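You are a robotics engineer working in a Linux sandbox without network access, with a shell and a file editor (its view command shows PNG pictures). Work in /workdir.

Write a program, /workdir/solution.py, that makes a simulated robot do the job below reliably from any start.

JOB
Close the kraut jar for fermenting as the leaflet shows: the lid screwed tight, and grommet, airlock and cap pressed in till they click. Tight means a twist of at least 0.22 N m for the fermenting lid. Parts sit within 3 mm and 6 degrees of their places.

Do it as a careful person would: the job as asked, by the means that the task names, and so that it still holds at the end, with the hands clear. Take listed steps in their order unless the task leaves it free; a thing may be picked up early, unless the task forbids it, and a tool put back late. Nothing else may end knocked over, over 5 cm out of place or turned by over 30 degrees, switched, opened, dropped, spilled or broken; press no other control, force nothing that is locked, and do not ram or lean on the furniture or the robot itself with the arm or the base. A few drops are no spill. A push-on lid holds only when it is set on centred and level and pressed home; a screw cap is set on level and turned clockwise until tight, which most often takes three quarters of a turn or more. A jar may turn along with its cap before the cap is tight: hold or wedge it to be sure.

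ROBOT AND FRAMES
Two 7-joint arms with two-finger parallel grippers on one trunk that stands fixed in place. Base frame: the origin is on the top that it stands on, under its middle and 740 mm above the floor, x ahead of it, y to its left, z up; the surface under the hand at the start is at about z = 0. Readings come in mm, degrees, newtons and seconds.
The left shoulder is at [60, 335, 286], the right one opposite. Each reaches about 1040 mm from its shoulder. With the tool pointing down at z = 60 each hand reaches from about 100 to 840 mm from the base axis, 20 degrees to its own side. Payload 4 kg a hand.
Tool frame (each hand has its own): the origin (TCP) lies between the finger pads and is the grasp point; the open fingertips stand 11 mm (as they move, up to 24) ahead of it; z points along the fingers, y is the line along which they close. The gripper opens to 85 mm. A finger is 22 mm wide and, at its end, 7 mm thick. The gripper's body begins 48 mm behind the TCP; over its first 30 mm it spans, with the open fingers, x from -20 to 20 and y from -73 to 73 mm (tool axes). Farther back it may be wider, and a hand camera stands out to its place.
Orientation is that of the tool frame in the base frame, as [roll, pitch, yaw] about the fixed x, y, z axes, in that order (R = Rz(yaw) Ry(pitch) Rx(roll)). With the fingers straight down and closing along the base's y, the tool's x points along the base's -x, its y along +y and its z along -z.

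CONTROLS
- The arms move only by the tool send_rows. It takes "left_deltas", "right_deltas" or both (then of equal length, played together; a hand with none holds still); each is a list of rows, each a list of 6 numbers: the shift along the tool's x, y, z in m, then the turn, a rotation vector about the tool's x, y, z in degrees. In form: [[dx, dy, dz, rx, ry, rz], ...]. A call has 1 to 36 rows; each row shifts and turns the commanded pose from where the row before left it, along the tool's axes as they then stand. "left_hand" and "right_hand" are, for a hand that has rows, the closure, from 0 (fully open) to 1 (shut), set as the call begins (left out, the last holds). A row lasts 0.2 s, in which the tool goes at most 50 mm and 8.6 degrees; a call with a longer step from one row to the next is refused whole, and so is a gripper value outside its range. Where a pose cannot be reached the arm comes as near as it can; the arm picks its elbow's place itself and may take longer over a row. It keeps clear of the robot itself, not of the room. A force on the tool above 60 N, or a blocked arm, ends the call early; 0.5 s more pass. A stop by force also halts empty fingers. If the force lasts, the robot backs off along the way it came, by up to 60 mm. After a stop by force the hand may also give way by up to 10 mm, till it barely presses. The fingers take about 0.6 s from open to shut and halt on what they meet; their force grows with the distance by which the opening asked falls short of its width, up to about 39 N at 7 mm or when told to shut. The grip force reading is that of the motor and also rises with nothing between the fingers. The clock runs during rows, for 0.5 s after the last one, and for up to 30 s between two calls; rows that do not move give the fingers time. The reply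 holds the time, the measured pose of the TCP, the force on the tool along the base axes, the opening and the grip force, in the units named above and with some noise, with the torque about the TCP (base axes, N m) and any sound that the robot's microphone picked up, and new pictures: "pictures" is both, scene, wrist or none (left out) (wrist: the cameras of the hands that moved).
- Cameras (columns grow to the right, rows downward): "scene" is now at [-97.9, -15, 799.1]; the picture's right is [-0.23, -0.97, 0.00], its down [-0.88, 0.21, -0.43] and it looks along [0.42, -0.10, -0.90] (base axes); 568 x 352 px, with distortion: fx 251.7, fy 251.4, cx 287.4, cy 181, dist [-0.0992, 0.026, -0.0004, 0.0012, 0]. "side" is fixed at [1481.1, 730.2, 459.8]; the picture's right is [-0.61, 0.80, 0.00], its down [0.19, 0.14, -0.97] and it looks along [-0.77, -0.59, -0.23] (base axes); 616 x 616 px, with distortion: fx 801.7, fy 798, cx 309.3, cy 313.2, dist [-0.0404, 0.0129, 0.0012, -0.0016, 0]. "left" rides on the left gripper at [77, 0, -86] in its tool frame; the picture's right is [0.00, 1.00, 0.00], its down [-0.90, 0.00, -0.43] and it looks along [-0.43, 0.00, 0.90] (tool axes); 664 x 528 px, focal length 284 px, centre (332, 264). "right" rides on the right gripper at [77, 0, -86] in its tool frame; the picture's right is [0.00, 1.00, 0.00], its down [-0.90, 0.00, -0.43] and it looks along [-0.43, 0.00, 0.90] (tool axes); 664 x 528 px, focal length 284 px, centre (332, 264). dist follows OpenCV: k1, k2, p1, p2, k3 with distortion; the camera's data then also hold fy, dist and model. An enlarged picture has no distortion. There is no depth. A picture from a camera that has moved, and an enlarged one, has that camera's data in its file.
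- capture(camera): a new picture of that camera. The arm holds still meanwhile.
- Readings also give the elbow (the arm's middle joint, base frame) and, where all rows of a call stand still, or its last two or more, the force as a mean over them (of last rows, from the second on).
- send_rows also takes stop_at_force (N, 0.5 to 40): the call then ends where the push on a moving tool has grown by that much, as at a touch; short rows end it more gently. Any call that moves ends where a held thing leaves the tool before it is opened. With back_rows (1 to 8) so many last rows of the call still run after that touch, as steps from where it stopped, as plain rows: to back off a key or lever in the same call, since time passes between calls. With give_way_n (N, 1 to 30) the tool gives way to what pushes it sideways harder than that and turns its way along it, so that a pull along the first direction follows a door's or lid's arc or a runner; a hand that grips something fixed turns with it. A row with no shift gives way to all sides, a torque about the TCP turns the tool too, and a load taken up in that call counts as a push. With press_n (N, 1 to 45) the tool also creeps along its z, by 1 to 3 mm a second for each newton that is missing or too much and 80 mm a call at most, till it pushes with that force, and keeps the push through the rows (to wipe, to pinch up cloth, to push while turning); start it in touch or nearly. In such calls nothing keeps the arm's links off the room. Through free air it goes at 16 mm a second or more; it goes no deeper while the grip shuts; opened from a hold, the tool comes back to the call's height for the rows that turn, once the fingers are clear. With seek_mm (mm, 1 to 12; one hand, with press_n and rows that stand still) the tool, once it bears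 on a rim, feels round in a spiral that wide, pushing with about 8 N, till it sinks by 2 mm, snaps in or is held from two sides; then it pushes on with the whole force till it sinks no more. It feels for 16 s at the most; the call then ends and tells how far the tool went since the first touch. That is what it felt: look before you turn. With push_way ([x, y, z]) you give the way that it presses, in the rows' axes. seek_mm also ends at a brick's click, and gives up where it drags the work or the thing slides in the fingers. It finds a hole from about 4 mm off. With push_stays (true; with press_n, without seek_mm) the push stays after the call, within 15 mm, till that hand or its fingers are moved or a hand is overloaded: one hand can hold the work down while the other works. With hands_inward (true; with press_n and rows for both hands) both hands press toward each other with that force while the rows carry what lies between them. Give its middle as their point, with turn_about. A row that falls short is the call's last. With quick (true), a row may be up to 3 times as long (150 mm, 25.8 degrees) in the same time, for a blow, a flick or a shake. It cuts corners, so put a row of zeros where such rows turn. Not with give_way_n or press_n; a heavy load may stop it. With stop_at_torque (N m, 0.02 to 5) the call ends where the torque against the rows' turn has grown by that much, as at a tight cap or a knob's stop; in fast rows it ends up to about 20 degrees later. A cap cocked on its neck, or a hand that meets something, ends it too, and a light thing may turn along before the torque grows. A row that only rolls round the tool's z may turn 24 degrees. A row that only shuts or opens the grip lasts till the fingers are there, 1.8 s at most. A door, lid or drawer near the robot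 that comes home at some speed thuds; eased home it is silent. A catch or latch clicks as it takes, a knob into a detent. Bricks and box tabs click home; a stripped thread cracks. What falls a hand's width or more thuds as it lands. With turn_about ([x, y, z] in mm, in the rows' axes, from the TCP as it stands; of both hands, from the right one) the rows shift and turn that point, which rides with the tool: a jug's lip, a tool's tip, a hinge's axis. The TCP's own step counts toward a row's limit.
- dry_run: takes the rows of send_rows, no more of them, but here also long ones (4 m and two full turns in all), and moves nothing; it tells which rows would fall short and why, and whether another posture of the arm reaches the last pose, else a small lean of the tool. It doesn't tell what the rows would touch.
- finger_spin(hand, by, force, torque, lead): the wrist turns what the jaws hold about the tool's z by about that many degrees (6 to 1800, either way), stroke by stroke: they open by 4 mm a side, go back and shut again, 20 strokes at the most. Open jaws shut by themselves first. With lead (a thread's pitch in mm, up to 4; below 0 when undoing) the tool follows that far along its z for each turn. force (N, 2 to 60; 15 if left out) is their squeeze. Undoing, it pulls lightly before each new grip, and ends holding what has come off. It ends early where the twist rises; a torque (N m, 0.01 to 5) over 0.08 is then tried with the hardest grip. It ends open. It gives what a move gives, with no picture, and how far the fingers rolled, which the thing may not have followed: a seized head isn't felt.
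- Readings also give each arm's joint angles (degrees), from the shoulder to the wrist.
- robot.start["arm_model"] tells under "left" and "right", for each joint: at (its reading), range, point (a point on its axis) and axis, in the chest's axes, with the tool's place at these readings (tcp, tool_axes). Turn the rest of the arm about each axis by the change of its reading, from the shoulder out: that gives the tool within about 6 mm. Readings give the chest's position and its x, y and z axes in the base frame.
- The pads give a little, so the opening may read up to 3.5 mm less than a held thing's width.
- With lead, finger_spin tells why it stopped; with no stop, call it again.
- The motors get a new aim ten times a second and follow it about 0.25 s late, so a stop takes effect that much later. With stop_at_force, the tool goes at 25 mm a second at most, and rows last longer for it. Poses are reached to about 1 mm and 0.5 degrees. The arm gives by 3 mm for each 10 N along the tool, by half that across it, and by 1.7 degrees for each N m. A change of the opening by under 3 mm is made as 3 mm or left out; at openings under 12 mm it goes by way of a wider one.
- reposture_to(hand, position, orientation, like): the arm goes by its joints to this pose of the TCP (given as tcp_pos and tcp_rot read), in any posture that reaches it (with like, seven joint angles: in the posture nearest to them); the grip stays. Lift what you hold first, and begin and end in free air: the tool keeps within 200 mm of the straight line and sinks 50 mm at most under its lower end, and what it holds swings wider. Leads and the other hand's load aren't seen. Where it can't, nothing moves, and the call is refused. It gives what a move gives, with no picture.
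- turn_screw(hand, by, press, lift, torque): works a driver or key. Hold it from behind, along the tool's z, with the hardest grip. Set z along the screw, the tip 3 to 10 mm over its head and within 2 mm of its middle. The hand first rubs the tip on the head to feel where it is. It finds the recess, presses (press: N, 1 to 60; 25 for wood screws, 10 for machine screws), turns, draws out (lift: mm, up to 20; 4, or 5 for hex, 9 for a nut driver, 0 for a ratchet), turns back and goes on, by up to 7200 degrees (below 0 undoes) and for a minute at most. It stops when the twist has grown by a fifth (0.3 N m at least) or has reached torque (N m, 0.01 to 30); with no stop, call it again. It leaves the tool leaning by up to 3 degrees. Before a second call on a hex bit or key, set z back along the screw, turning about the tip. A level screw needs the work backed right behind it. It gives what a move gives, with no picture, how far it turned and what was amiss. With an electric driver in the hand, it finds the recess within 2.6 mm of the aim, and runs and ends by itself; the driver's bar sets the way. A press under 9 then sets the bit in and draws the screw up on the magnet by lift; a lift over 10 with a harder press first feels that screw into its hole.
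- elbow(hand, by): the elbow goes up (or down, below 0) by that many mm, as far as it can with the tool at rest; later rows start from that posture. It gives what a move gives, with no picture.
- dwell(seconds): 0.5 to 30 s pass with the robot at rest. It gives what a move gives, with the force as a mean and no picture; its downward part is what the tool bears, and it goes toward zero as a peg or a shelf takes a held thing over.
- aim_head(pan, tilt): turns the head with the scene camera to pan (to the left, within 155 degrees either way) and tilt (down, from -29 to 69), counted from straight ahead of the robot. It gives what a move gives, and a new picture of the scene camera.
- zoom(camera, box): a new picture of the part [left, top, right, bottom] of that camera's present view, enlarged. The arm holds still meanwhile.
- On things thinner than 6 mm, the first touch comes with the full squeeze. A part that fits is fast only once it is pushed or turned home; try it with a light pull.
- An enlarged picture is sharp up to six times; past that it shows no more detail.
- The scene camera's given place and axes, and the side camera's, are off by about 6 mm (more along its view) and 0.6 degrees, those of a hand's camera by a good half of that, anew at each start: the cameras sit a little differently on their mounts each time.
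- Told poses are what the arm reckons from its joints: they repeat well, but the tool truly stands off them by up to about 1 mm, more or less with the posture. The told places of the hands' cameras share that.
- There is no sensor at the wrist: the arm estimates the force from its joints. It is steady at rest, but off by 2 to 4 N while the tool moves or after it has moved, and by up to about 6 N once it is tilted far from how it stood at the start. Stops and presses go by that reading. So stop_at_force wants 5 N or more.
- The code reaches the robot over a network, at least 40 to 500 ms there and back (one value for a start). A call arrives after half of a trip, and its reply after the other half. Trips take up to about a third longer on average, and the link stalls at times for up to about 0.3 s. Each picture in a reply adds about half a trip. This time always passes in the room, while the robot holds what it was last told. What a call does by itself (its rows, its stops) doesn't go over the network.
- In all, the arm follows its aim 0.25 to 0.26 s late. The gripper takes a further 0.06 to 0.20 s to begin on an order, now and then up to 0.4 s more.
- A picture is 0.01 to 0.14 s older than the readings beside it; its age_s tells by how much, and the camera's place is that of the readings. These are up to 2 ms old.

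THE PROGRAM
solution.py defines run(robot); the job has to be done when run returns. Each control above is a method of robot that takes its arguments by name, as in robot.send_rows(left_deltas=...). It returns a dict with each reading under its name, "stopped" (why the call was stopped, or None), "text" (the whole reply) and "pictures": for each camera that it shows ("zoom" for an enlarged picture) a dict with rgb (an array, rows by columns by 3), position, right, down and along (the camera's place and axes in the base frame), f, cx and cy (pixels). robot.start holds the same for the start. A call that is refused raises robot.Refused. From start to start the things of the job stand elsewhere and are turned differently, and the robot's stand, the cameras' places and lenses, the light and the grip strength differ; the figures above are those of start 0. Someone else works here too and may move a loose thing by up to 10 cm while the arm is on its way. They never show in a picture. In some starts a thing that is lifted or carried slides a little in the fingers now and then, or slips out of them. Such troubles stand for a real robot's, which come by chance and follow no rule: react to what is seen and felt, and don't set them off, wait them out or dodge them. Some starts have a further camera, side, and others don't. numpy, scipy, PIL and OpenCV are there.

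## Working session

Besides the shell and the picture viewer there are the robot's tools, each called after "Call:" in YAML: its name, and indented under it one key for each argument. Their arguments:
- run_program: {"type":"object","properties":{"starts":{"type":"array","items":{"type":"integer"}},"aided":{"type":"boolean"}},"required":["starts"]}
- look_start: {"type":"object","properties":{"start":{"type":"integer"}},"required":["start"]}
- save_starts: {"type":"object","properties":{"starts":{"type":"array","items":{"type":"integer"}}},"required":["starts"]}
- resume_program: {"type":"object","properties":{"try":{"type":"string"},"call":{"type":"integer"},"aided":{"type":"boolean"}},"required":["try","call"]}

Start 0 reads:
t: 0.0
left_tcp_pos: [424.6, 176.9, 360.5]
left_tcp_rot: [-180.0, 0.0, -180.0]
left_wrist_force: [0.0, 0.0, 0.0]
left_ft_torque: [0.0, 0.0, 0.0]
left_finger_gap: 85.2
left_grip_force: 0.1
left_joint angles: [-0.4, 13.5, -30.1, 83.1, 6.8, 85.2, 150.5]
left_elbow: [155.1, 337.1, 696.1]
right_tcp_pos: [490.6, -234.5, 324.2]
right_tcp_rot: [180.0, 0.1, 179.8]
right_wrist_force: [0.0, 0.0, 0.0]
right_ft_torque: [0.0, 0.0, 0.0]
right_finger_gap: 85.2
right_grip_force: 0.0
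right_joint angles: [-26.9, 31.9, -67.7, 80.0, 29.3, 87.0, 140.9]
right_elbow: [249.1, -436.0, 646.1]
chest position: [-0.1, -0.1, 285.8]
chest axes: [[1.0, 0.0, 0.0], [0.0, 1.0, 0.0], [0.0, 0.0, 1.0]]
head pan, tilt: [-13.6, 64.4]
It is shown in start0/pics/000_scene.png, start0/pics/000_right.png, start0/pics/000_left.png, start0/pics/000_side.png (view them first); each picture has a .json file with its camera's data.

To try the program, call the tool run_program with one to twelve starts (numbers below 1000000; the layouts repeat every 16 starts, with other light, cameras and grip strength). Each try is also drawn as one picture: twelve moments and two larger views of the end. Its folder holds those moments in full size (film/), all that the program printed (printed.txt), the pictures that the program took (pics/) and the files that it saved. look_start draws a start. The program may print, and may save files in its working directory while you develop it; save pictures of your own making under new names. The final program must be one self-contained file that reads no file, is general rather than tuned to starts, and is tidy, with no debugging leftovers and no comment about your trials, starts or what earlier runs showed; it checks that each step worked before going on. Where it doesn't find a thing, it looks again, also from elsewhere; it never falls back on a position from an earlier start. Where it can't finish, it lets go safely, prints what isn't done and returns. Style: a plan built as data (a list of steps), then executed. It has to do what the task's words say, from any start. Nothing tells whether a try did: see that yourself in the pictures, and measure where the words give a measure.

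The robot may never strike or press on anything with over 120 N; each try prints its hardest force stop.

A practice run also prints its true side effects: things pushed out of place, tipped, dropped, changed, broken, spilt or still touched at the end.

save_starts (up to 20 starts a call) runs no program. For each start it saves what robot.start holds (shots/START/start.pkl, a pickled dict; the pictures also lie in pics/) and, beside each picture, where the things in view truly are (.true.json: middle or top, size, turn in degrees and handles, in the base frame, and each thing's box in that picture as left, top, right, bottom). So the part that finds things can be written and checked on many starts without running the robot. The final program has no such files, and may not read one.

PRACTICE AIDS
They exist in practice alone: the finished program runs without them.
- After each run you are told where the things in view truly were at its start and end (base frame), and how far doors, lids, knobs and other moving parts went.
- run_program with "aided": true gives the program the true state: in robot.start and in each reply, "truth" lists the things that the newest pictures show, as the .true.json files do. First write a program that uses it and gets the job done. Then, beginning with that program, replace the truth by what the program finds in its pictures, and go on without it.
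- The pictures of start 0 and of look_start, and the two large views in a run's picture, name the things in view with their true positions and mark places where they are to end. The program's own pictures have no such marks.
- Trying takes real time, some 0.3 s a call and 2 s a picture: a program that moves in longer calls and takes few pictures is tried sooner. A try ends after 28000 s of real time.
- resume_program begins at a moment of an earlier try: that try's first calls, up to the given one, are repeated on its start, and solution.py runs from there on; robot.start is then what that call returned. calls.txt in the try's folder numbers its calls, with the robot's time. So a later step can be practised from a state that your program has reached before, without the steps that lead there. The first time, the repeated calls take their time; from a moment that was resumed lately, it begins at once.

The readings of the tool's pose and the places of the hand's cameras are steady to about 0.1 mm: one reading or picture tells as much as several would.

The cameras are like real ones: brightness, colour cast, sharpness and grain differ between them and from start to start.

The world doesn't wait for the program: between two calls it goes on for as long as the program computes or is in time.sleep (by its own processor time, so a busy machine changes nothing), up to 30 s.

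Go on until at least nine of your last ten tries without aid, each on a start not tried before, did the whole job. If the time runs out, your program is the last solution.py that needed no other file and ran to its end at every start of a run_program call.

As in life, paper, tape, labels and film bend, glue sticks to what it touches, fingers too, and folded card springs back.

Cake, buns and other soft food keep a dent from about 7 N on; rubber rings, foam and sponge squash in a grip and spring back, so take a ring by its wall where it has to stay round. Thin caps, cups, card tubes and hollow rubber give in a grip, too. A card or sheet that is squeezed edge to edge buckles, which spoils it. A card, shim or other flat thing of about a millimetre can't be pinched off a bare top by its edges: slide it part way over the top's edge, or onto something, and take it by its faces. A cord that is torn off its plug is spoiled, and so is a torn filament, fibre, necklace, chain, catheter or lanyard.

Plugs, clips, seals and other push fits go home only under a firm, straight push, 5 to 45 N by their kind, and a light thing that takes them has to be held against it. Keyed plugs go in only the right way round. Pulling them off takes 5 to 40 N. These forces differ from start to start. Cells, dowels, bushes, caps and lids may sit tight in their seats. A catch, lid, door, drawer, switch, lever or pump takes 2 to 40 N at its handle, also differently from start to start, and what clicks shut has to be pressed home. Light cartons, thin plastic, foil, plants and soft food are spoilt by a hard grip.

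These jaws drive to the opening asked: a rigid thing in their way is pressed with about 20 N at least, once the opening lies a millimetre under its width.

```bash
cd /workdir; ls -laR . | head -50; for f in start0/pics/*.json; do echo $f; cat $f; echo; done; nproc; free -g; python3 -c "import cv2, scipy, numpy; print(cv2.__version__, scipy.__version__, numpy.__version__)"; pip list 2>/dev/null
```

```text
.:
total 16
drwxr-xr-x  4 agent agent 4096 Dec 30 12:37 .
drwxr-xr-x 22 root  root  4096 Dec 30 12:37 ..
drwxr-xr-x  2 agent agent 4096 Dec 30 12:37 pics
drwxr-xr-x  3 agent agent 4096 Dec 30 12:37 start0

./pics:
total 8
drwxr-xr-x 2 agent agent 4096 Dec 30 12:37 .
drwxr-xr-x 4 agent agent 4096 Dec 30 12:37 ..

./start0:
total 12
drwxr-xr-x 3 agent agent 4096 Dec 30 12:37 .
drwxr-xr-x 4 agent agent 4096 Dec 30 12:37 ..
drwxr-xr-x 2 agent agent 4096 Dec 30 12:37 pics

./start0/pics:
total 1808
drwxr-xr-x 2 agent agent   4096 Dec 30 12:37 .
drwxr-xr-x 3 agent agent   4096 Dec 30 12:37 ..
-rw-r--r-- 1 agent agent    192 Jan  1  1970 000_left.json
-rw-r--r-- 1 agent agent 489132 Jan  1  1970 000_left.png
-rw-r--r-- 1 agent agent    192 Jan  1  1970 000_right.json
-rw-r--r-- 1 agent agent 540577 Jan  1  1970 000_right.png
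-rw-r--r-- 1 agent agent    271 Jan  1  1970 000_scene.json
-rw-r--r-- 1 agent agent 255519 Jan  1  1970 000_scene.png
-rw-r--r-- 1 agent agent    274 Jan  1  1970 000_side.json
-rw-r--r-- 1 agent agent 534735 Jan  1  1970 000_side.png
start0/pics/000_left.json
{"position": [348.6, 176.7, 446.8], "right": [-0.0016, 1.0, 0.0007], "down": [0.9029, 0.0011, 0.4299], "along": [0.4299, 0.0012, -0.9029], "f": 283.5, "cx": 332.0, "cy": 264.0, "age_s": 0.018}
start0/pics/000_right.json
{"position": [413.8, -233.6, 410.2], "right": [0.0016, 1.0, 0.0003], "down": [0.902, -0.0015, 0.4319], "along": [0.4319, -0.0004, -0.902], "f": 283.5, "cx": 332.0, "cy": 264.0, "age_s": 0.035}
start0/pics/000_scene.json
{"position": [-97.9, -15.0, 799.1], "right": [-0.235, -0.972, 0.0], "down": [-0.8769, 0.212, -0.4314], "along": [0.4194, -0.1014, -0.9021], "f": 251.7, "cx": 287.4, "cy": 181.0, "fy": 251.4, "dist": [-0.0992, 0.026, -0.0004, 0.0012, 0], "model": "radial", "age_s": 0.038}
start0/pics/000_side.json
{"position": [1481.1, 730.2, 459.8], "right": [-0.606, 0.7955, 0.0], "down": [0.1854, 0.1412, -0.9725], "along": [-0.7736, -0.5893, -0.2331], "f": 801.7, "cx": 309.3, "cy": 313.2, "fy": 798.0, "dist": [-0.0404, 0.0129, 0.0012, -0.0016, 0], "model": "radial", "age_s": 0.053}
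2
               total        used        free      shared  buff/cache   available
Mem:               3           0           3           0           0           3
Swap:              0           0           0
4.12.0 1.16.1 2.3.5
```

View /workdir/start0/pics/000_scene.png

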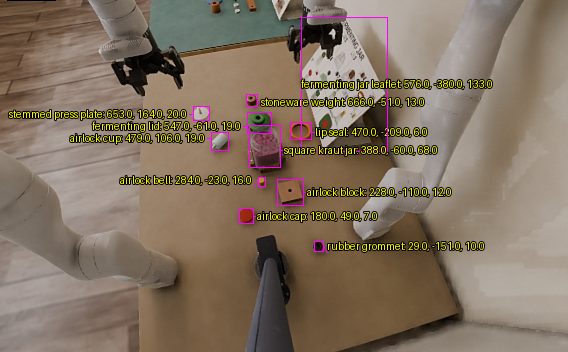

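View /workdir/start0/pics/000_right.png

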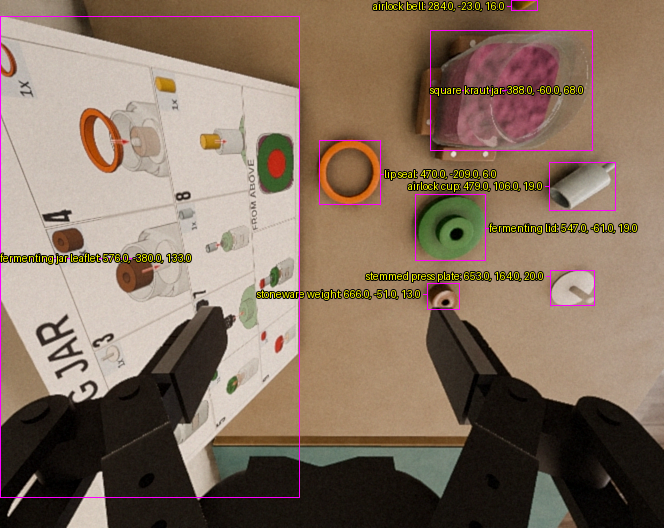

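View /workdir/start0/pics/000_left.png

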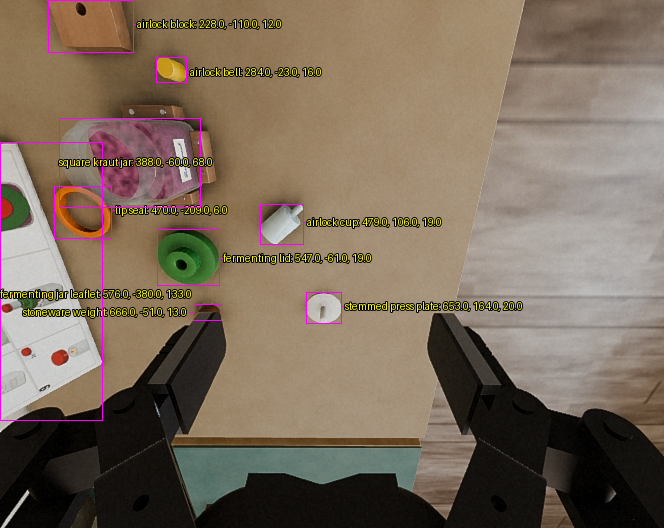

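View /workdir/start0/pics/000_side.png

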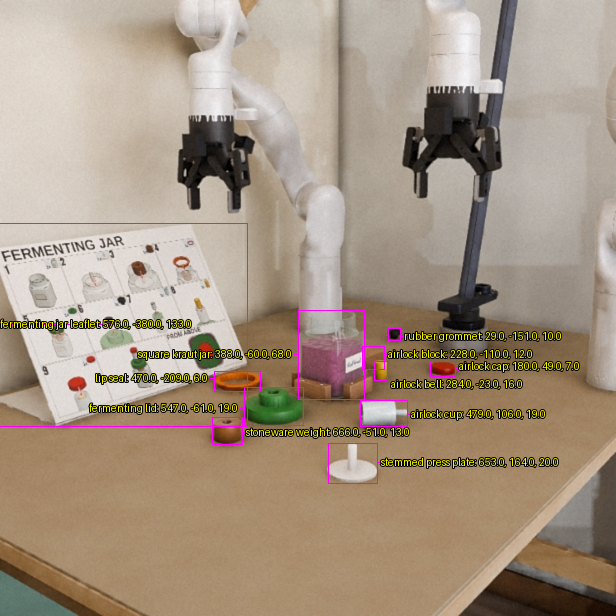

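Call:
save_starts:
  starts: [0,1,2,3,4,5,6,7,8,9,10,11,12,13,14,15]

```text
shots/0: start.pkl, pics/000_scene.true.json, pics/000_right.true.json, pics/000_left.true.json, pics/000_side.true.json
shots/1: start.pkl, pics/000_scene.true.json, pics/000_right.true.json, pics/000_left.true.json, pics/000_side.true.json
shots/2: start.pkl, pics/000_scene.true.json, pics/000_right.true.json, pics/000_left.true.json, pics/000_side.true.json
shots/3: start.pkl, pics/000_scene.true.json, pics/000_right.true.json, pics/000_left.true.json, pics/000_side.true.json
shots/4: start.pkl, pics/000_scene.true.json, pics/000_right.true.json, pics/000_left.true.json, pics/000_side.true.json
shots/5: start.pkl, pics/000_scene.true.json, pics/000_right.true.json, pics/000_left.true.json, pics/000_side.true.json
shots/6: start.pkl, pics/000_scene.true.json, pics/000_right.true.json, pics/000_left.true.json, pics/000_side.true.json
shots/7: start.pkl, pics/000_scene.true.json, pics/000_right.true.json, pics/000_left.true.json, pics/000_side.true.json
shots/8: start.pkl, pics/000_scene.true.json, pics/000_right.true.json, pics/000_left.true.json, pics/000_side.true.json
shots/9: start.pkl, pics/000_scene.true.json, pics/000_right.true.json, pics/000_left.true.json, pics/000_side.true.json
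shots/10: start.pkl, pics/000_scene.true.json, pics/000_right.true.json, pics/000_left.true.json, pics/000_side.true.json
shots/11: start.pkl, pics/000_scene.true.json, pics/000_right.true.json, pics/000_left.true.json, pics/000_side.true.json
shots/12: start.pkl, pics/000_scene.true.json, pics/000_right.true.json, pics/000_left.true.json, pics/000_side.true.json
shots/13: start.pkl, pics/000_scene.true.json, pics/000_right.true.json, pics/000_left.true.json, pics/000_side.true.json
shots/14: start.pkl, pics/000_scene.true.json, pics/000_right.true.json, pics/000_left.true.json, pics/000_side.true.json
shots/15: start.pkl, pics/000_scene.true.json, pics/000_right.true.json, pics/000_left.true.json, pics/000_side.true.json
```

```bash
cd /workdir; ls shots/0 shots/0/pics; cat shots/0/pics/000_scene.true.json; echo; python3 -c "
import pickle
s=pickle.load(open('shots/0/start.pkl','rb'))
for k,v in s.items():
    if k=='pictures':
        for c,p in v.items(): print(c,{a:(b if a!='rgb' else b.shape) for a,b in p.items()})
    else: print(k,':',v)
"
```

```text
shots/0:
pics
start.pkl

shots/0/pics:
000_left.json
000_left.png
000_left.true.json
000_right.json
000_right.png
000_right.true.json
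000_scene.json
000_scene.png
000_scene.true.json
000_side.json
000_side.png
000_side.true.json
{"time_s": 0.0, "things": [{"name": "stemmed press plate", "centre": [653.0, 164.0, 20.0], "size": [66.0, 66.0, 40.0], "yaw": -170.0, "tilt": 0, "foot_top_z": [0.0, 40.0], "box": [193, 106, 209, 120]}, {"name": "stoneware weight", "centre": [666.0, -51.0, 13.0], "size": [43.0, 43.0, 26.0], "yaw": -132.0, "tilt": 0, "foot_top_z": [0.0, 26.0], "box": [246, 94, 257, 106]}, {"name": "lip seal", "centre": [470.0, -209.0, 6.0], "size": [83.0, 83.0, 12.0], "yaw": 5.0, "tilt": 0, "foot_top_z": [0.0, 12.0], "box": [290, 122, 311, 139]}, {"name": "airlock bell", "centre": [284.0, -23.0, 16.0], "size": [22.0, 22.0, 32.0], "yaw": -47.0, "tilt": 0, "foot_top_z": [0.0, 32.0], "box": [258, 177, 265, 186]}, {"name": "fermenting lid", "centre": [547.0, -61.0, 19.0], "size": [95.0, 95.0, 38.0], "yaw": 113.0, "tilt": 0, "foot_top_z": [0.0, 38.0], "box": [247, 112, 271, 133]}, {"name": "rubber grommet", "centre": [29.0, -151.0, 10.0], "size": [28.0, 28.0, 20.0], "yaw": -166.0, "tilt": 0, "foot_top_z": [0.0, 20.0], "box": [314, 241, 323, 251]}, {"name": "airlock cup", "centre": [479.0, 106.0, 19.0], "size": [39.0, 39.0, 70.0], "yaw": 65.0, "tilt": 90, "foot_top_z": [0.0, 39.0], "box": [211, 132, 228, 150]}, {"name": "airlock cap", "centre": [180.0, 49.0, 7.0], "size": [47.0, 47.0, 13.0], "yaw": -87.0, "tilt": 0, "foot_top_z": [0.0, 13.0], "box": [239, 208, 253, 223]}, {"name": "fermenting jar leaflet", "centre": [576.0, -380.0, 133.0], "size": [420.0, 193.0, 265.0], "yaw": 177.0, "tilt": 0, "foot_top_z": [0.0, 265.0], "box": [301, 17, 387, 151]}, {"name": "square kraut jar", "centre": [388.0, -60.0, 68.0], "size": [95.0, 95.0, 135.0], "yaw": 180.0, "tilt": 0, "foot_top_z": [0.0, 135.0], "box": [249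, 125, 280, 167]}, {"name": "airlock block", "centre": [228.0, -110.0, 12.0], "size": [70.0, 70.0, 24.0], "yaw": 180.0, "tilt": 0, "foot_top_z": [0.0, 24.0], "box": [277, 179, 303, 205]}]}
stopped : None
text : t: 0.0
left_tcp_pos: [424.6, 176.9, 360.5]
left_tcp_rot: [-180.0, 0.0, -180.0]
left_wrist_force: [0.0, 0.0, 0.0]
left_ft_torque: [0.0, 0.0, 0.0]
left_finger_gap: 85.2
left_grip_force: 0.1
left_joint angles: [-0.4, 13.5, -30.1, 83.1, 6.8, 85.2, 150.5]
left_elbow: [155.1, 337.1, 696.1]
right_tcp_pos: [490.6, -234.5, 324.2]
right_tcp_rot: [180.0, 0.1, 179.8]
right_wrist_force: [0.0, 0.0, 0.0]
right_ft_torque: [0.0, 0.0, 0.0]
right_finger_gap: 85.2
right_grip_force: 0.0
right_joint angles: [-26.9, 31.9, -67.7, 80.0, 29.3, 87.0, 140.9]
right_elbow: [249.1, -436.0, 646.1]
chest position: [-0.1, -0.1, 285.8]
chest axes: [[1.0, 0.0, 0.0], [0.0, 1.0, 0.0], [0.0, 0.0, 1.0]]
head pan, tilt: [-13.6, 64.4]
t : 0.0
left_tcp_pos : [424.6, 176.9, 360.5]
left_tcp_rot : [-180.0, 0.0, -180.0]
left_wrist_force : [0.0, 0.0, 0.0]
left_ft_torque : [0.0, 0.0, 0.0]
left_finger_gap : 85.2
left_grip_force : 0.1
left_joint angles : [-0.4, 13.5, -30.1, 83.1, 6.8, 85.2, 150.5]
left_elbow : [155.1, 337.1, 696.1]
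right_tcp_pos : [490.6, -234.5, 324.2]
right_tcp_rot : [180.0, 0.1, 179.8]
right_wrist_force : [0.0, 0.0, 0.0]
right_ft_torque : [0.0, 0.0, 0.0]
right_finger_gap : 85.2
right_grip_force : 0.0
right_joint angles : [-26.9, 31.9, -67.7, 80.0, 29.3, 87.0, 140.9]
right_elbow : [249.1, -436.0, 646.1]
chest position : [-0.1, -0.1, 285.8]
chest axes : [[1.0, 0.0, 0.0], [0.0, 1.0, 0.0], [0.0, 0.0, 1.0]]
head pan, tilt : [-13.6, 64.4]
scene {'position': array([-97.9, -15. , 799.1]), 'right': array([-0.235, -0.972,  0.   ]), 'down': array([-0.8769,  0.212 , -0.4314]), 'along': array([ 0.4194, -0.1014, -0.9021]), 'f': 251.7, 'cx': 287.4, 'cy': 181.0, 'fy': 251.4, 'dist': array([-0.0992,  0.026 , -0.0004,  0.0012,  0.    ]), 'model': 'radial', 'age_s': 0.038, 'rgb': (352, 568, 3)}
right {'position': array([ 413.8, -233.6,  410.2]), 'right': array([1.6e-03, 1.0e+00, 3.0e-04]), 'down': array([ 0.902 , -0.0015,  0.4319]), 'along': array([ 4.319e-01, -4.000e-04, -9.020e-01]), 'f': 283.5, 'cx': 332.0, 'cy': 264.0, 'age_s': 0.035, 'rgb': (528, 664, 3)}
left {'position': array([348.6, 176.7, 446.8]), 'right': array([-1.6e-03,  1.0e+00,  7.0e-04]), 'down': array([0.9029, 0.0011, 0.4299]), 'along': array([ 0.4299,  0.0012, -0.9029]), 'f': 283.5, 'cx': 332.0, 'cy': 264.0, 'age_s': 0.018, 'rgb': (528, 664, 3)}
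side {'position': array([1481.1,  730.2,  459.8]), 'right': array([-0.606 ,  0.7955,  0.    ]), 'down': array([ 0.1854,  0.1412, -0.9725]), 'along': array([-0.7736, -0.5893, -0.2331]), 'f': 801.7, 'cx': 309.3, 'cy': 313.2, 'fy': 798.0, 'dist': array([-0.0404,  0.0129,  0.0012, -0.0016,  0.    ]), 'model': 'radial', 'age_s': 0.053, 'rgb': (616, 616, 3)}
arm_model : {'left': {'at': [-0.44, 13.51, -30.09, 83.11, 6.76, 85.18, 150.45], 'range': [[-175.0, 175.0], [-126.0, 126.0], [-175.0, 175.0], [2.0, 145.0], [-175.0, 175.0], [-117.0, 117.0], [-175.0, 175.0]], 'point': [[60.0, 330.0, -128.3], [60.0, 335.4, 0.0], [109.1, 342.1, 204.6], [155.2, 337.0, 409.9], [332.8, 229.0, 393.1], [424.5, 176.8, 384.2], [424.5, 176.7, 216.8]], 'axis': [[0.0, 0.0, -1.0], [-0.0076, 1.0, 0.0], [0.2336, 0.0018, 0.9723], [0.4809, 0.8689, -0.1172], [0.867, -0.4912, -0.0841], [0.493, 0.87, 0.0002], [0.0, 0.0003, -1.0]], 'slides': [False, False, False, False, False, False, False], 'tcp': [424.4, 176.8, 74.7], 'tool_axes': [[-1.0, -0.0002, 0.0], [-0.0002, 1.0, 0.0003], [0.0, 0.0003, -1.0]]}, 'right': {'at': [-26.86, 31.85, -67.68, 80.03, 29.35, 87.03, 140.88], 'range': [[-175.0, 175.0], [-126.0, 126.0], [-175.0, 175.0], [2.0, 145.0], [-175.0, 175.0], [-117.0, 117.0], [-175.0, 175.0]], 'point': [[60.0, -330.0, -128.3], [57.6, -334.8, 0.0], [153.7, -390.6, 178.7], [249.4, -436.4, 360.5], [407.9, -301.1, 353.2], [490.1, -234.4, 347.8], [490.3, -234.3, 180.4]], 'axis': [[0.0, 0.0, 1.0], [0.4518, 0.8921, 0.0], [-0.4708, 0.2385, -0.8494], [-0.5293, 0.6939, 0.4882], [-0.7767, -0.6279, 0.0503], [-0.6288, 0.7776, -0.0015], [-0.0021, 0.0002, 1.0]], 'slides': [False, False, False, False, False, False, False], 'tcp': [490.6, -234.4, 38.3], 'tool_axes': [[-1.0, 0.0028, -0.0021], [0.0028, 1.0, -0.0002], [0.0021, -0.0002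, -1.0]]}}
```

```bash
cd /workdir; python3 - <<'E'
import json,pickle,glob
for s in range(16):
    st=pickle.load(open(f'shots/{s}/start.pkl','rb'))
    th={}
    for f in glob.glob(f'shots/{s}/pics/*.true.json'):
        for t in json.load(open(f))['things']: th[t['name']]=t
    print('---',s,list(st['pictures']),st['left_tcp_pos'],st['right_tcp_pos'],st['head pan, tilt'],st['chest position'], st['pictures']['scene']['position'])
    for n in sorted(th):
        t=th[n]; print('  ',n.ljust(25),t['centre'],t['size'],t['yaw'],t['tilt'],t['foot_top_z'],{k:v for k,v in t.items() if k not in('name','centre','size','yaw','tilt','foot_top_z','box')} or '')
E
```

```text
--- 0 ['scene', 'right', 'left', 'side'] [424.6, 176.9, 360.5] [490.6, -234.5, 324.2] [-13.6, 64.4] [-0.1, -0.1, 285.8] [-97.9 -15.  799.1]
   airlock bell              [284.0, -23.0, 16.0] [22.0, 22.0, 32.0] -47.0 0 [0.0, 32.0] 
   airlock block             [228.0, -110.0, 12.0] [70.0, 70.0, 24.0] 180.0 0 [0.0, 24.0] 
   airlock cap               [180.0, 49.0, 7.0] [47.0, 47.0, 13.0] -87.0 0 [0.0, 13.0] 
   airlock cup               [479.0, 106.0, 19.0] [39.0, 39.0, 70.0] 65.0 90 [0.0, 39.0] 
   fermenting jar leaflet    [576.0, -380.0, 133.0] [420.0, 193.0, 265.0] 177.0 0 [0.0, 265.0] 
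   fermenting lid            [547.0, -61.0, 19.0] [95.0, 95.0, 38.0] 113.0 0 [0.0, 38.0] 
   lip seal                  [470.0, -209.0, 6.0] [83.0, 83.0, 12.0] 5.0 0 [0.0, 12.0] 
   rubber grommet            [29.0, -151.0, 10.0] [28.0, 28.0, 20.0] -166.0 0 [0.0, 20.0] 
   square kraut jar          [388.0, -60.0, 68.0] [95.0, 95.0, 135.0] 180.0 0 [0.0, 135.0] 
   stemmed press plate       [653.0, 164.0, 20.0] [66.0, 66.0, 40.0] -170.0 0 [0.0, 40.0] 
   stoneware weight          [666.0, -51.0, 13.0] [43.0, 43.0, 26.0] -132.0 0 [0.0, 26.0] 
--- 1 ['scene', 'right', 'left', 'side'] [359.2, 113.0, 382.3] [426.1, -172.4, 369.6] [-24.2, 61.5] [-0.2, -0.0, 285.8] [-98.3 -27.8 802.4]
   airlock bell              [422.0, -159.0, 16.0] [22.0, 22.0, 32.0] -86.0 0 [0.0, 32.0] 
   airlock block             [228.0, -110.0, 12.0] [70.0, 70.0, 24.0] 180.0 0 [0.0, 24.0] 
   airlock cap               [110.0, 119.0, 7.0] [47.0, 47.0, 13.0] -154.0 0 [0.0, 13.0] 
   airlock cup               [256.0, -43.0, 19.0] [39.0, 39.0, 70.0] -64.0 90 [0.0, 39.0] 
   fermenting jar leaflet    [646.0, -382.0, 133.0] [420.0, 193.0, 265.0] -179.0 0 [0.0, 265.0] 
   fermenting lid            [543.0, 99.0, 19.0] [95.0, 95.0, 38.0] -13.0 0 [0.0, 38.0] 
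   lip seal                  [500.0, -100.0, 6.0] [83.0, 83.0, 12.0] -97.0 0 [0.0, 12.0] 
   rubber grommet            [190.0, -6.0, 10.0] [28.0, 28.0, 20.0] -88.0 0 [0.0, 20.0] 
   square kraut jar          [388.0, -60.0, 68.0] [95.0, 95.0, 135.0] 180.0 0 [0.0, 135.0] 
   stemmed press plate       [340.0, 56.0, 20.0] [66.0, 66.0, 40.0] -13.0 0 [0.0, 40.0] 
   stoneware weight          [661.0, -137.0, 13.0] [43.0, 43.0, 26.0] -99.0 0 [0.0, 26.0] 
--- 2 ['scene', 'right', 'left', 'side'] [427.9, 169.0, 354.5] [489.7, -235.0, 298.5] [-6.2, 60.6] [0.1, 0.1, 286.0] [-91.6  -7.4 803.5]
   airlock bell              [363.0, -13.0, 16.0] [22.0, 22.0, 32.0] 103.0 0 [0.0, 32.0] 
   airlock block             [553.0, -185.0, 12.0] [70.0, 70.0, 24.0] -45.0 0 [0.0, 24.0] 
   airlock cap               [516.0, -11.0, 7.0] [47.0, 47.0, 13.0] -49.0 0 [0.0, 13.0] 
   airlock cup               [662.0, -370.0, 19.0] [39.0, 39.0, 70.0] 147.0 90 [0.0, 39.0] 
   fermenting jar leaflet    [447.0, 310.0, 133.0] [420.0, 193.0, 265.0] -44.0 0 [0.0, 265.0] 
   fermenting lid            [167.0, 173.0, 19.0] [95.0, 95.0, 38.0] -111.0 0 [0.0, 38.0] 
   lip seal                  [392.0, 104.0, 6.0] [83.0, 83.0, 12.0] 79.0 0 [0.0, 12.0] 
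   rubber grommet            [614.0, -91.0, 10.0] [28.0, 28.0, 20.0] 88.0 0 [0.0, 20.0] 
   square kraut jar          [404.0, -107.0, 68.0] [95.0, 95.0, 135.0] -45.0 0 [0.0, 135.0] 
   stemmed press plate       [156.0, -2.0, 20.0] [66.0, 66.0, 40.0] -41.0 0 [0.0, 40.0] 
   stoneware weight          [255.0, -212.0, 13.0] [43.0, 43.0, 26.0] -164.0 0 [0.0, 26.0] 
--- 3 ['scene', 'right', 'left', 'side'] [427.6, 169.1, 287.8] [443.8, -119.9, 291.6] [4.0, 60.9] [-0.0, -0.1, 285.8] [-91.8   4.8 803.1]
   airlock bell              [239.0, -255.0, 16.0] [22.0, 22.0, 32.0] -85.0 0 [0.0, 32.0] 
   airlock block             [482.0, -115.0, 12.0] [70.0, 70.0, 24.0] -45.0 0 [0.0, 24.0] 
   airlock cap               [687.0, -162.0, 7.0] [47.0, 47.0, 13.0] -137.0 0 [0.0, 13.0] 
   airlock cup               [492.0, -292.0, 19.0] [39.0, 39.0, 70.0] 146.0 90 [0.0, 39.0] 
   fermenting jar leaflet    [432.0, 339.0, 133.0] [420.0, 193.0, 265.0] -46.0 0 [0.0, 265.0] 
   fermenting lid            [192.0, 248.0, 19.0] [95.0, 95.0, 38.0] -20.0 0 [0.0, 38.0] 
   lip seal                  [411.0, 117.0, 6.0] [83.0, 83.0, 12.0] -28.0 0 [0.0, 12.0] 
   rubber grommet            [239.0, -115.0, 10.0] [28.0, 28.0, 20.0] -17.0 0 [0.0, 20.0] 
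   square kraut jar          [334.0, -37.0, 68.0] [95.0, 95.0, 135.0] -45.0 0 [0.0, 135.0] 
   stemmed press plate       [224.0, 75.0, 20.0] [66.0, 66.0, 40.0] -64.0 0 [0.0, 40.0] 
   stoneware weight          [133.0, -157.0, 13.0] [43.0, 43.0, 26.0] -95.0 0 [0.0, 26.0] 
--- 4 ['scene', 'right', 'left', 'side'] [368.8, 74.3, 353.6] [512.7, -356.1, 278.6] [-18.4, 57.7] [0.1, -0.1, 285.8] [-91.3 -22.8 807.2]
   airlock bell              [426.0, 138.0, 16.0] [22.0, 22.0, 32.0] 64.0 0 [0.0, 32.0] 
   airlock block             [278.0, -110.0, 12.0] [70.0, 70.0, 24.0] 180.0 0 [0.0, 24.0] 
   airlock cap               [151.0, -4.0, 7.0] [47.0, 47.0, 13.0] 41.0 0 [0.0, 13.0] 
   airlock cup               [384.0, -180.0, 19.0] [39.0, 39.0, 70.0] -20.0 90 [0.0, 39.0] 
   fermenting jar leaflet    [660.0, -374.0, 133.0] [420.0, 193.0, 265.0] -179.0 0 [0.0, 265.0] 
   fermenting lid            [802.0, -106.0, 19.0] [95.0, 95.0, 38.0] 118.0 0 [0.0, 38.0] 
   lip seal                  [630.0, -179.0, 6.0] [83.0, 83.0, 12.0] -48.0 0 [0.0, 12.0] 
   rubber grommet            [320.0, -18.0, 10.0] [28.0, 28.0, 20.0] 119.0 0 [0.0, 20.0] 
   square kraut jar          [438.0, -60.0, 68.0] [95.0, 95.0, 135.0] 180.0 0 [0.0, 135.0] 
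   stemmed press plate       [537.0, 110.0, 20.0] [66.0, 66.0, 40.0] -8.0 0 [0.0, 40.0] 
   stoneware weight          [622.0, 31.0, 13.0] [43.0, 43.0, 26.0] 27.0 0 [0.0, 26.0] 
--- 5 ['scene', 'right', 'left', 'side'] [424.6, 176.1, 370.8] [474.7, -265.7, 282.8] [-2.3, 60.4] [0.1, 0.0, 285.8] [-90.9  -2.7 803.8]
   airlock bell              [412.0, 110.0, 16.0] [22.0, 22.0, 32.0] 94.0 0 [0.0, 32.0] 
   airlock block             [263.0, -88.0, 12.0] [70.0, 70.0, 24.0] 162.0 0 [0.0, 24.0] 
   airlock cap               [151.0, -39.0, 7.0] [47.0, 47.0, 13.0] -82.0 0 [0.0, 13.0] 
   airlock cup               [194.0, -179.0, 19.0] [39.0, 39.0, 70.0] 163.0 90 [-3.0, 42.0] 
   fermenting jar leaflet    [641.0, -329.0, 133.0] [420.0, 193.0, 265.0] 180.0 0 [0.0, 265.0] 
   fermenting lid            [450.0, -139.0, 19.0] [95.0, 95.0, 38.0] 45.0 0 [0.0, 38.0] 
   lip seal                  [599.0, 67.0, 6.0] [83.0, 83.0, 12.0] -40.0 0 [0.0, 12.0] 
   rubber grommet            [180.0, -247.0, 10.0] [28.0, 28.0, 20.0] -168.0 0 [0.0, 20.0] 
   square kraut jar          [438.0, -10.0, 68.0] [95.0, 95.0, 135.0] 180.0 0 [0.0, 135.0] 
   stemmed press plate       [316.0, 97.0, 20.0] [66.0, 66.0, 40.0] -103.0 0 [0.0, 40.0] 
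   stoneware weight          [493.0, 101.0, 13.0] [43.0, 43.0, 26.0] 75.0 0 [0.0, 26.0] 
--- 6 ['scene', 'right', 'left', 'side'] [360.9, 105.1, 367.2] [428.0, -167.5, 335.4] [3.7, 58.0] [0.0, -0.1, 285.9] [-88.1   4.7 806.8]
   airlock bell              [119.0, 7.0, 16.0] [22.0, 22.0, 32.0] 105.0 0 [0.0, 32.0] 
   airlock block             [278.0, -60.0, 12.0] [70.0, 70.0, 24.0] 180.0 0 [0.0, 24.0] 
   airlock cap               [199.0, 14.0, 7.0] [47.0, 47.0, 13.0] 103.0 0 [0.0, 13.0] 
   airlock cup               [203.0, -110.0, 19.0] [39.0, 39.0, 70.0] -168.0 90 [0.0, 39.0] 
   fermenting jar leaflet    [731.0, -267.0, 133.0] [420.0, 193.0, 265.0] 170.0 0 [0.0, 265.0] 
   fermenting lid            [799.0, -47.0, 19.0] [95.0, 95.0, 38.0] 119.0 0 [0.0, 38.0] 
   lip seal                  [428.0, 220.0, 6.0] [83.0, 83.0, 12.0] -47.0 0 [0.0, 12.0] 
   rubber grommet            [128.0, 123.0, 10.0] [28.0, 28.0, 20.0] 111.0 0 [0.0, 20.0] 
   square kraut jar          [438.0, -10.0, 68.0] [95.0, 95.0, 135.0] 180.0 0 [0.0, 135.0] 
   stemmed press plate       [438.0, -156.0, 20.0] [66.0, 66.0, 40.0] -120.0 0 [0.0, 40.0] 
   stoneware weight          [564.0, 8.0, 13.0] [43.0, 43.0, 26.0] 100.0 0 [0.0, 26.0] 
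--- 7 ['scene', 'right', 'left', 'side'] [407.2, 213.7, 361.3] [404.6, -218.2, 353.0] [6.1, 59.3] [0.1, 0.0, 285.8] [-90.    7.5 805.1]
   airlock bell              [412.0, -116.0, 16.0] [22.0, 22.0, 32.0] -3.0 0 [0.0, 32.0] 
   airlock block             [278.0, -60.0, 12.0] [70.0, 70.0, 24.0] 180.0 0 [0.0, 24.0] 
   airlock cap               [353.0, 133.0, 7.0] [47.0, 47.0, 13.0] -91.0 0 [0.0, 13.0] 
   airlock cup               [163.0, -17.0, 19.0] [39.0, 39.0, 70.0] -70.0 90 [0.0, 39.0] 
   fermenting jar leaflet    [627.0, -342.0, 133.0] [420.0, 193.0, 265.0] -180.0 0 [0.0, 265.0] 
   fermenting lid            [698.0, -13.0, 19.0] [95.0, 95.0, 38.0] 40.0 0 [0.0, 38.0] 
   lip seal                  [556.0, -165.0, 6.0] [83.0, 83.0, 12.0] -84.0 0 [0.0, 12.0] 
   rubber grommet            [360.0, -213.0, 10.0] [28.0, 28.0, 20.0] 0.0 0 [0.0, 20.0] 
   square kraut jar          [438.0, -10.0, 68.0] [95.0, 95.0, 135.0] 180.0 0 [0.0, 135.0] 
   stemmed press plate       [478.0, 188.0, 20.0] [66.0, 66.0, 40.0] 165.0 0 [0.0, 40.0] 
   stoneware weight          [448.0, 100.0, 13.0] [43.0, 43.0, 26.0] 160.0 0 [0.0, 26.0] 
--- 8 ['scene', 'right', 'left', 'side'] [404.7, 219.5, 316.0] [437.4, -141.9, 291.3] [-2.4, 58.4] [0.0, 0.0, 285.8] [-88.5  -3.1 806.3]
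   airlock bell              [483.0, -127.0, 16.0] [22.0, 22.0, 32.0] -52.0 0 [0.0, 32.0] 
   airlock block             [228.0, -110.0, 12.0] [70.0, 70.0, 24.0] 180.0 0 [0.0, 24.0] 
   airlock cap               [125.0, -40.0, 7.0] [47.0, 47.0, 13.0] 16.0 0 [0.0, 13.0] 
   airlock cup               [400.0, 151.0, 19.0] [39.0, 39.0, 70.0] -99.0 90 [0.0, 39.0] 
   fermenting jar leaflet    [630.0, -360.0, 133.0] [420.0, 193.0, 265.0] 179.0 0 [0.0, 265.0] 
   fermenting lid            [738.0, -147.0, 19.0] [95.0, 95.0, 38.0] 36.0 0 [0.0, 38.0] 
   lip seal                  [656.0, 103.0, 6.0] [83.0, 83.0, 12.0] -82.0 0 [0.0, 12.0] 
   rubber grommet            [227.0, 30.0, 10.0] [28.0, 28.0, 20.0] -104.0 0 [0.0, 20.0] 
   square kraut jar          [388.0, -60.0, 68.0] [95.0, 95.0, 135.0] 180.0 0 [0.0, 135.0] 
   stemmed press plate       [463.0, 46.0, 20.0] [66.0, 66.0, 40.0] -153.0 0 [0.0, 40.0] 
   stoneware weight          [512.0, -49.0, 13.0] [43.0, 43.0, 26.0] 139.0 0 [0.0, 26.0] 
--- 9 ['scene', 'right', 'left', 'side'] [485.6, 243.7, 326.7] [440.7, -131.0, 326.9] [-16.3, 53.2] [0.1, -0.1, 285.8] [-85.7 -21.7 813. ]
   airlock bell              [238.0, -182.0, 16.0] [22.0, 22.0, 32.0] 145.0 0 [0.0, 32.0] 
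   airlock block             [278.0, -60.0, 12.0] [70.0, 70.0, 24.0] 180.0 0 [0.0, 24.0] 
   airlock cap               [219.0, -250.0, 7.0] [47.0, 47.0, 13.0] -19.0 0 [0.0, 13.0] 
   airlock cup               [221.0, 39.0, 19.0] [39.0, 39.0, 70.0] 109.0 90 [0.0, 39.0] 
   fermenting jar leaflet    [636.0, -306.0, 133.0] [420.0, 193.0, 265.0] 175.0 0 [0.0, 265.0] 
   fermenting lid            [840.0, -4.0, 19.0] [95.0, 95.0, 38.0] -99.0 0 [0.0, 38.0] 
   lip seal                  [604.0, -54.0, 6.0] [83.0, 83.0, 12.0] -88.0 0 [0.0, 12.0] 
   rubber grommet            [519.0, -78.0, 10.0] [28.0, 28.0, 20.0] 151.0 0 [0.0, 20.0] 
   square kraut jar          [438.0, -10.0, 68.0] [95.0, 95.0, 135.0] 180.0 0 [0.0, 135.0] 
   stemmed press plate       [632.0, 79.0, 20.0] [66.0, 66.0, 40.0] 158.0 0 [0.0, 40.0] 
   stoneware weight          [712.0, -92.0, 13.0] [43.0, 43.0, 26.0] -164.0 0 [0.0, 26.0] 
--- 10 ['scene', 'right', 'left', 'side'] [431.3, 158.6, 362.3] [342.9, -154.6, 367.5] [9.3, 59.6] [-0.1, -0.2, 285.8] [-90.8  11.4 804.8]
   airlock bell              [175.0, -31.0, 16.0] [22.0, 22.0, 32.0] 90.0 0 [0.0, 32.0] 
   airlock block             [278.0, -60.0, 12.0] [70.0, 70.0, 24.0] 180.0 0 [0.0, 24.0] 
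   airlock cap               [190.0, -145.0, 7.0] [47.0, 47.0, 13.0] -159.0 0 [0.0, 13.0] 
   airlock cup               [362.0, 154.0, 19.0] [39.0, 39.0, 70.0] -38.0 90 [0.0, 39.0] 
   fermenting lid            [607.0, -126.0, 19.0] [95.0, 95.0, 38.0] -14.0 0 [0.0, 38.0] 
   lip seal                  [383.0, -188.0, 6.0] [83.0, 83.0, 12.0] 109.0 0 [0.0, 12.0] 
   rubber grommet            [272.0, 116.0, 10.0] [28.0, 28.0, 20.0] -62.0 0 [0.0, 20.0] 
   square kraut jar          [438.0, -10.0, 68.0] [95.0, 95.0, 135.0] 180.0 0 [0.0, 135.0] 
   stemmed press plate       [719.0, 41.0, 20.0] [66.0, 66.0, 40.0] 102.0 0 [0.0, 40.0] 
   stoneware weight          [455.0, 199.0, 13.0] [43.0, 43.0, 26.0] -84.0 0 [0.0, 26.0] 
--- 11 ['scene', 'right', 'left', 'side'] [429.1, 165.5, 326.5] [483.7, -247.8, 295.3] [8.2, 57.5] [0.1, -0.0, 285.9] [-88.2  10.3 807.4]
   airlock bell              [596.0, 96.0, 16.0] [22.0, 22.0, 32.0] 51.0 0 [0.0, 32.0] 
   airlock block             [278.0, -60.0, 12.0] [70.0, 70.0, 24.0] 180.0 0 [0.0, 24.0] 
   airlock cap               [314.0, -146.0, 7.0] [47.0, 47.0, 13.0] 98.0 0 [0.0, 13.0] 
   airlock cup               [180.0, -26.0, 19.0] [39.0, 39.0, 70.0] 136.0 90 [0.0, 39.0] 
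   fermenting jar leaflet    [676.0, -335.0, 133.0] [420.0, 193.0, 265.0] 179.0 0 [0.0, 265.0] 
   fermenting lid            [747.0, 169.0, 19.0] [95.0, 95.0, 38.0] -163.0 0 [0.0, 38.0] 
   lip seal                  [481.0, -123.0, 6.0] [83.0, 83.0, 12.0] 91.0 0 [0.0, 12.0] 
   rubber grommet            [383.0, 204.0, 10.0] [28.0, 28.0, 20.0] 141.0 0 [0.0, 20.0] 
   square kraut jar          [438.0, -10.0, 68.0] [95.0, 95.0, 135.0] 180.0 0 [0.0, 135.0] 
   stemmed press plate       [695.0, -134.0, 20.0] [66.0, 66.0, 40.0] 90.0 0 [0.0, 40.0] 
   stoneware weight          [689.0, 34.0, 13.0] [43.0, 43.0, 26.0] 22.0 0 [0.0, 26.0] 
--- 12 ['scene', 'right', 'left', 'side'] [433.1, 154.1, 323.0] [494.6, -225.9, 294.7] [21.5, 56.4] [0.1, -0.2, 285.8] [-91.3  27.1 808.8]
   airlock bell              [246.0, 190.0, 16.0] [22.0, 22.0, 32.0] -154.0 0 [0.0, 32.0] 
   airlock block             [278.0, -60.0, 12.0] [70.0, 70.0, 24.0] 180.0 0 [0.0, 24.0] 
   airlock cap               [331.0, 75.0, 7.0] [47.0, 47.0, 13.0] -90.0 0 [0.0, 13.0] 
   airlock cup               [574.0, 41.0, 19.0] [39.0, 39.0, 70.0] 120.0 90 [0.0, 39.0] 
   fermenting jar leaflet    [740.0, -297.0, 133.0] [420.0, 193.0, 265.0] -179.0 0 [0.0, 265.0] 
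   fermenting lid            [705.0, -109.0, 19.0] [95.0, 95.0, 38.0] -46.0 0 [0.0, 38.0] 
   lip seal                  [454.0, -146.0, 6.0] [83.0, 83.0, 12.0] -91.0 0 [0.0, 12.0] 
   rubber grommet            [548.0, 109.0, 10.0] [28.0, 28.0, 20.0] 31.0 0 [0.0, 20.0] 
   square kraut jar          [438.0, -10.0, 68.0] [95.0, 95.0, 135.0] 180.0 0 [0.0, 135.0] 
   stemmed press plate       [495.0, 187.0, 20.0] [66.0, 66.0, 40.0] -19.0 0 [0.0, 40.0] 
   stoneware weight          [678.0, 12.0, 13.0] [43.0, 43.0, 26.0] 11.0 0 [0.0, 26.0] 
--- 13 ['scene', 'right', 'left', 'side'] [431.8, 157.6, 325.5] [405.9, -216.0, 353.0] [17.9, 55.9] [0.1, 0.2, 285.7] [-89.2  22.9 809.4]
   airlock bell              [216.0, -130.0, 16.0] [22.0, 22.0, 32.0] -98.0 0 [0.0, 32.0] 
   airlock block             [278.0, -60.0, 12.0] [70.0, 70.0, 24.0] 180.0 0 [0.0, 24.0] 
   airlock cap               [244.0, 175.0, 7.0] [47.0, 47.0, 13.0] 25.0 0 [0.0, 13.0] 
   airlock cup               [304.0, 40.0, 19.0] [39.0, 39.0, 70.0] -174.0 90 [0.0, 39.0] 
   fermenting jar leaflet    [661.0, -338.0, 133.0] [420.0, 193.0, 265.0] 179.0 0 [0.0, 265.0] 
   fermenting lid            [737.0, -148.0, 19.0] [95.0, 95.0, 38.0] -112.0 0 [0.0, 38.0] 
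   lip seal                  [576.0, -128.0, 6.0] [83.0, 83.0, 12.0] 11.0 0 [0.0, 12.0] 
   rubber grommet            [404.0, -137.0, 10.0] [28.0, 28.0, 20.0] -148.0 0 [0.0, 20.0] 
   square kraut jar          [438.0, -10.0, 68.0] [95.0, 95.0, 135.0] 180.0 0 [0.0, 135.0] 
   stemmed press plate       [666.0, 54.0, 20.0] [66.0, 66.0, 40.0] 161.0 0 [0.0, 40.0] 
   stoneware weight          [503.0, 92.0, 13.0] [43.0, 43.0, 26.0] 45.0 0 [0.0, 26.0] 
--- 14 ['scene', 'right', 'left', 'side'] [349.6, 138.5, 379.8] [405.7, -217.1, 364.3] [3.7, 60.9] [0.1, 0.1, 285.8] [-91.6   4.4 803.3]
   airlock bell              [198.0, -37.0, 16.0] [22.0, 22.0, 32.0] 165.0 0 [0.0, 32.0] 
   airlock block             [228.0, -110.0, 12.0] [70.0, 70.0, 24.0] 180.0 0 [0.0, 24.0] 
   airlock cap               [91.0, -73.0, 7.0] [47.0, 47.0, 13.0] 170.0 0 [0.0, 13.0] 
   airlock cup               [458.0, 74.0, 19.0] [39.0, 39.0, 70.0] 142.0 90 [0.0, 39.0] 
   fermenting jar leaflet    [550.0, -376.0, 133.0] [420.0, 193.0, 265.0] -180.0 0 [0.0, 265.0] 
   fermenting lid            [787.0, -192.0, 19.0] [95.0, 95.0, 38.0] 149.0 0 [0.0, 38.0] 
   lip seal                  [565.0, 182.0, 6.0] [83.0, 83.0, 12.0] 5.0 0 [0.0, 12.0] 
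   rubber grommet            [367.0, -142.0, 10.0] [28.0, 28.0, 20.0] -101.0 0 [0.0, 20.0] 
   square kraut jar          [388.0, -60.0, 68.0] [95.0, 95.0, 135.0] 180.0 0 [0.0, 135.0] 
   stemmed press plate       [620.0, -36.0, 20.0] [66.0, 66.0, 40.0] 2.0 0 [0.0, 40.0] 
   stoneware weight          [304.0, 61.0, 13.0] [43.0, 43.0, 26.0] 65.0 0 [0.0, 26.0] 
--- 15 ['scene', 'right', 'left', 'side'] [425.1, 175.9, 317.2] [445.0, -116.7, 288.6] [-5.9, 66.0] [0.1, 0.0, 285.8] [-98.5  -6.4 797.4]
   airlock bell              [344.0, 27.0, 16.0] [22.0, 22.0, 32.0] -165.0 0 [0.0, 32.0] 
   airlock block             [228.0, -110.0, 12.0] [70.0, 70.0, 24.0] 180.0 0 [0.0, 24.0] 
   airlock cap               [349.0, -214.0, 7.0] [47.0, 47.0, 13.0] -102.0 0 [0.0, 13.0] 
   airlock cup               [182.0, 11.0, 19.0] [39.0, 39.0, 70.0] 163.0 90 [0.0, 39.0] 
   fermenting jar leaflet    [704.0, -371.0, 133.0] [420.0, 193.0, 265.0] -178.0 0 [0.0, 265.0] 
   fermenting lid            [639.0, 99.0, 19.0] [95.0, 95.0, 38.0] -28.0 0 [0.0, 38.0] 
   lip seal                  [568.0, -48.0, 6.0] [83.0, 83.0, 12.0] -157.0 0 [0.0, 12.0] 
   rubber grommet            [279.0, -287.0, 10.0] [28.0, 28.0, 20.0] 126.0 0 [0.0, 20.0] 
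   square kraut jar          [388.0, -60.0, 68.0] [95.0, 95.0, 135.0] 180.0 0 [0.0, 135.0] 
   stemmed press plate       [274.0, 81.0, 20.0] [66.0, 66.0, 40.0] -86.0 0 [0.0, 40.0] 
   stoneware weight          [460.0, 66.0, 13.0] [43.0, 43.0, 26.0] 168.0 0 [0.0, 26.0] 
```

```bash
cd /workdir; python3 - <<'E'
import cv2,numpy as np
ims=[cv2.imread(f'shots/{s}/pics/000_scene.png') for s in range(16)]
print([i.shape for i in ims])
ims=[cv2.resize(i,(568,352)) for i in ims]
for k in range(2):
    a=ims[k*8:k*8+8]+[np.zeros_like(ims[0])]
    cv2.imwrite(f'/tmp/m{k}.png',np.vstack([np.hstack(a[r*3:r*3+3]) for r in range(3)]))
E
```

```text
[(352, 568, 3), (352, 568, 3), (352, 568, 3), (352, 568, 3), (352, 568, 3), (352, 568, 3), (352, 568, 3), (352, 568, 3), (352, 568, 3), (352, 568, 3), (352, 568, 3), (352, 568, 3), (352, 568, 3), (352, 568, 3), (352, 568, 3), (352, 568, 3)]
```

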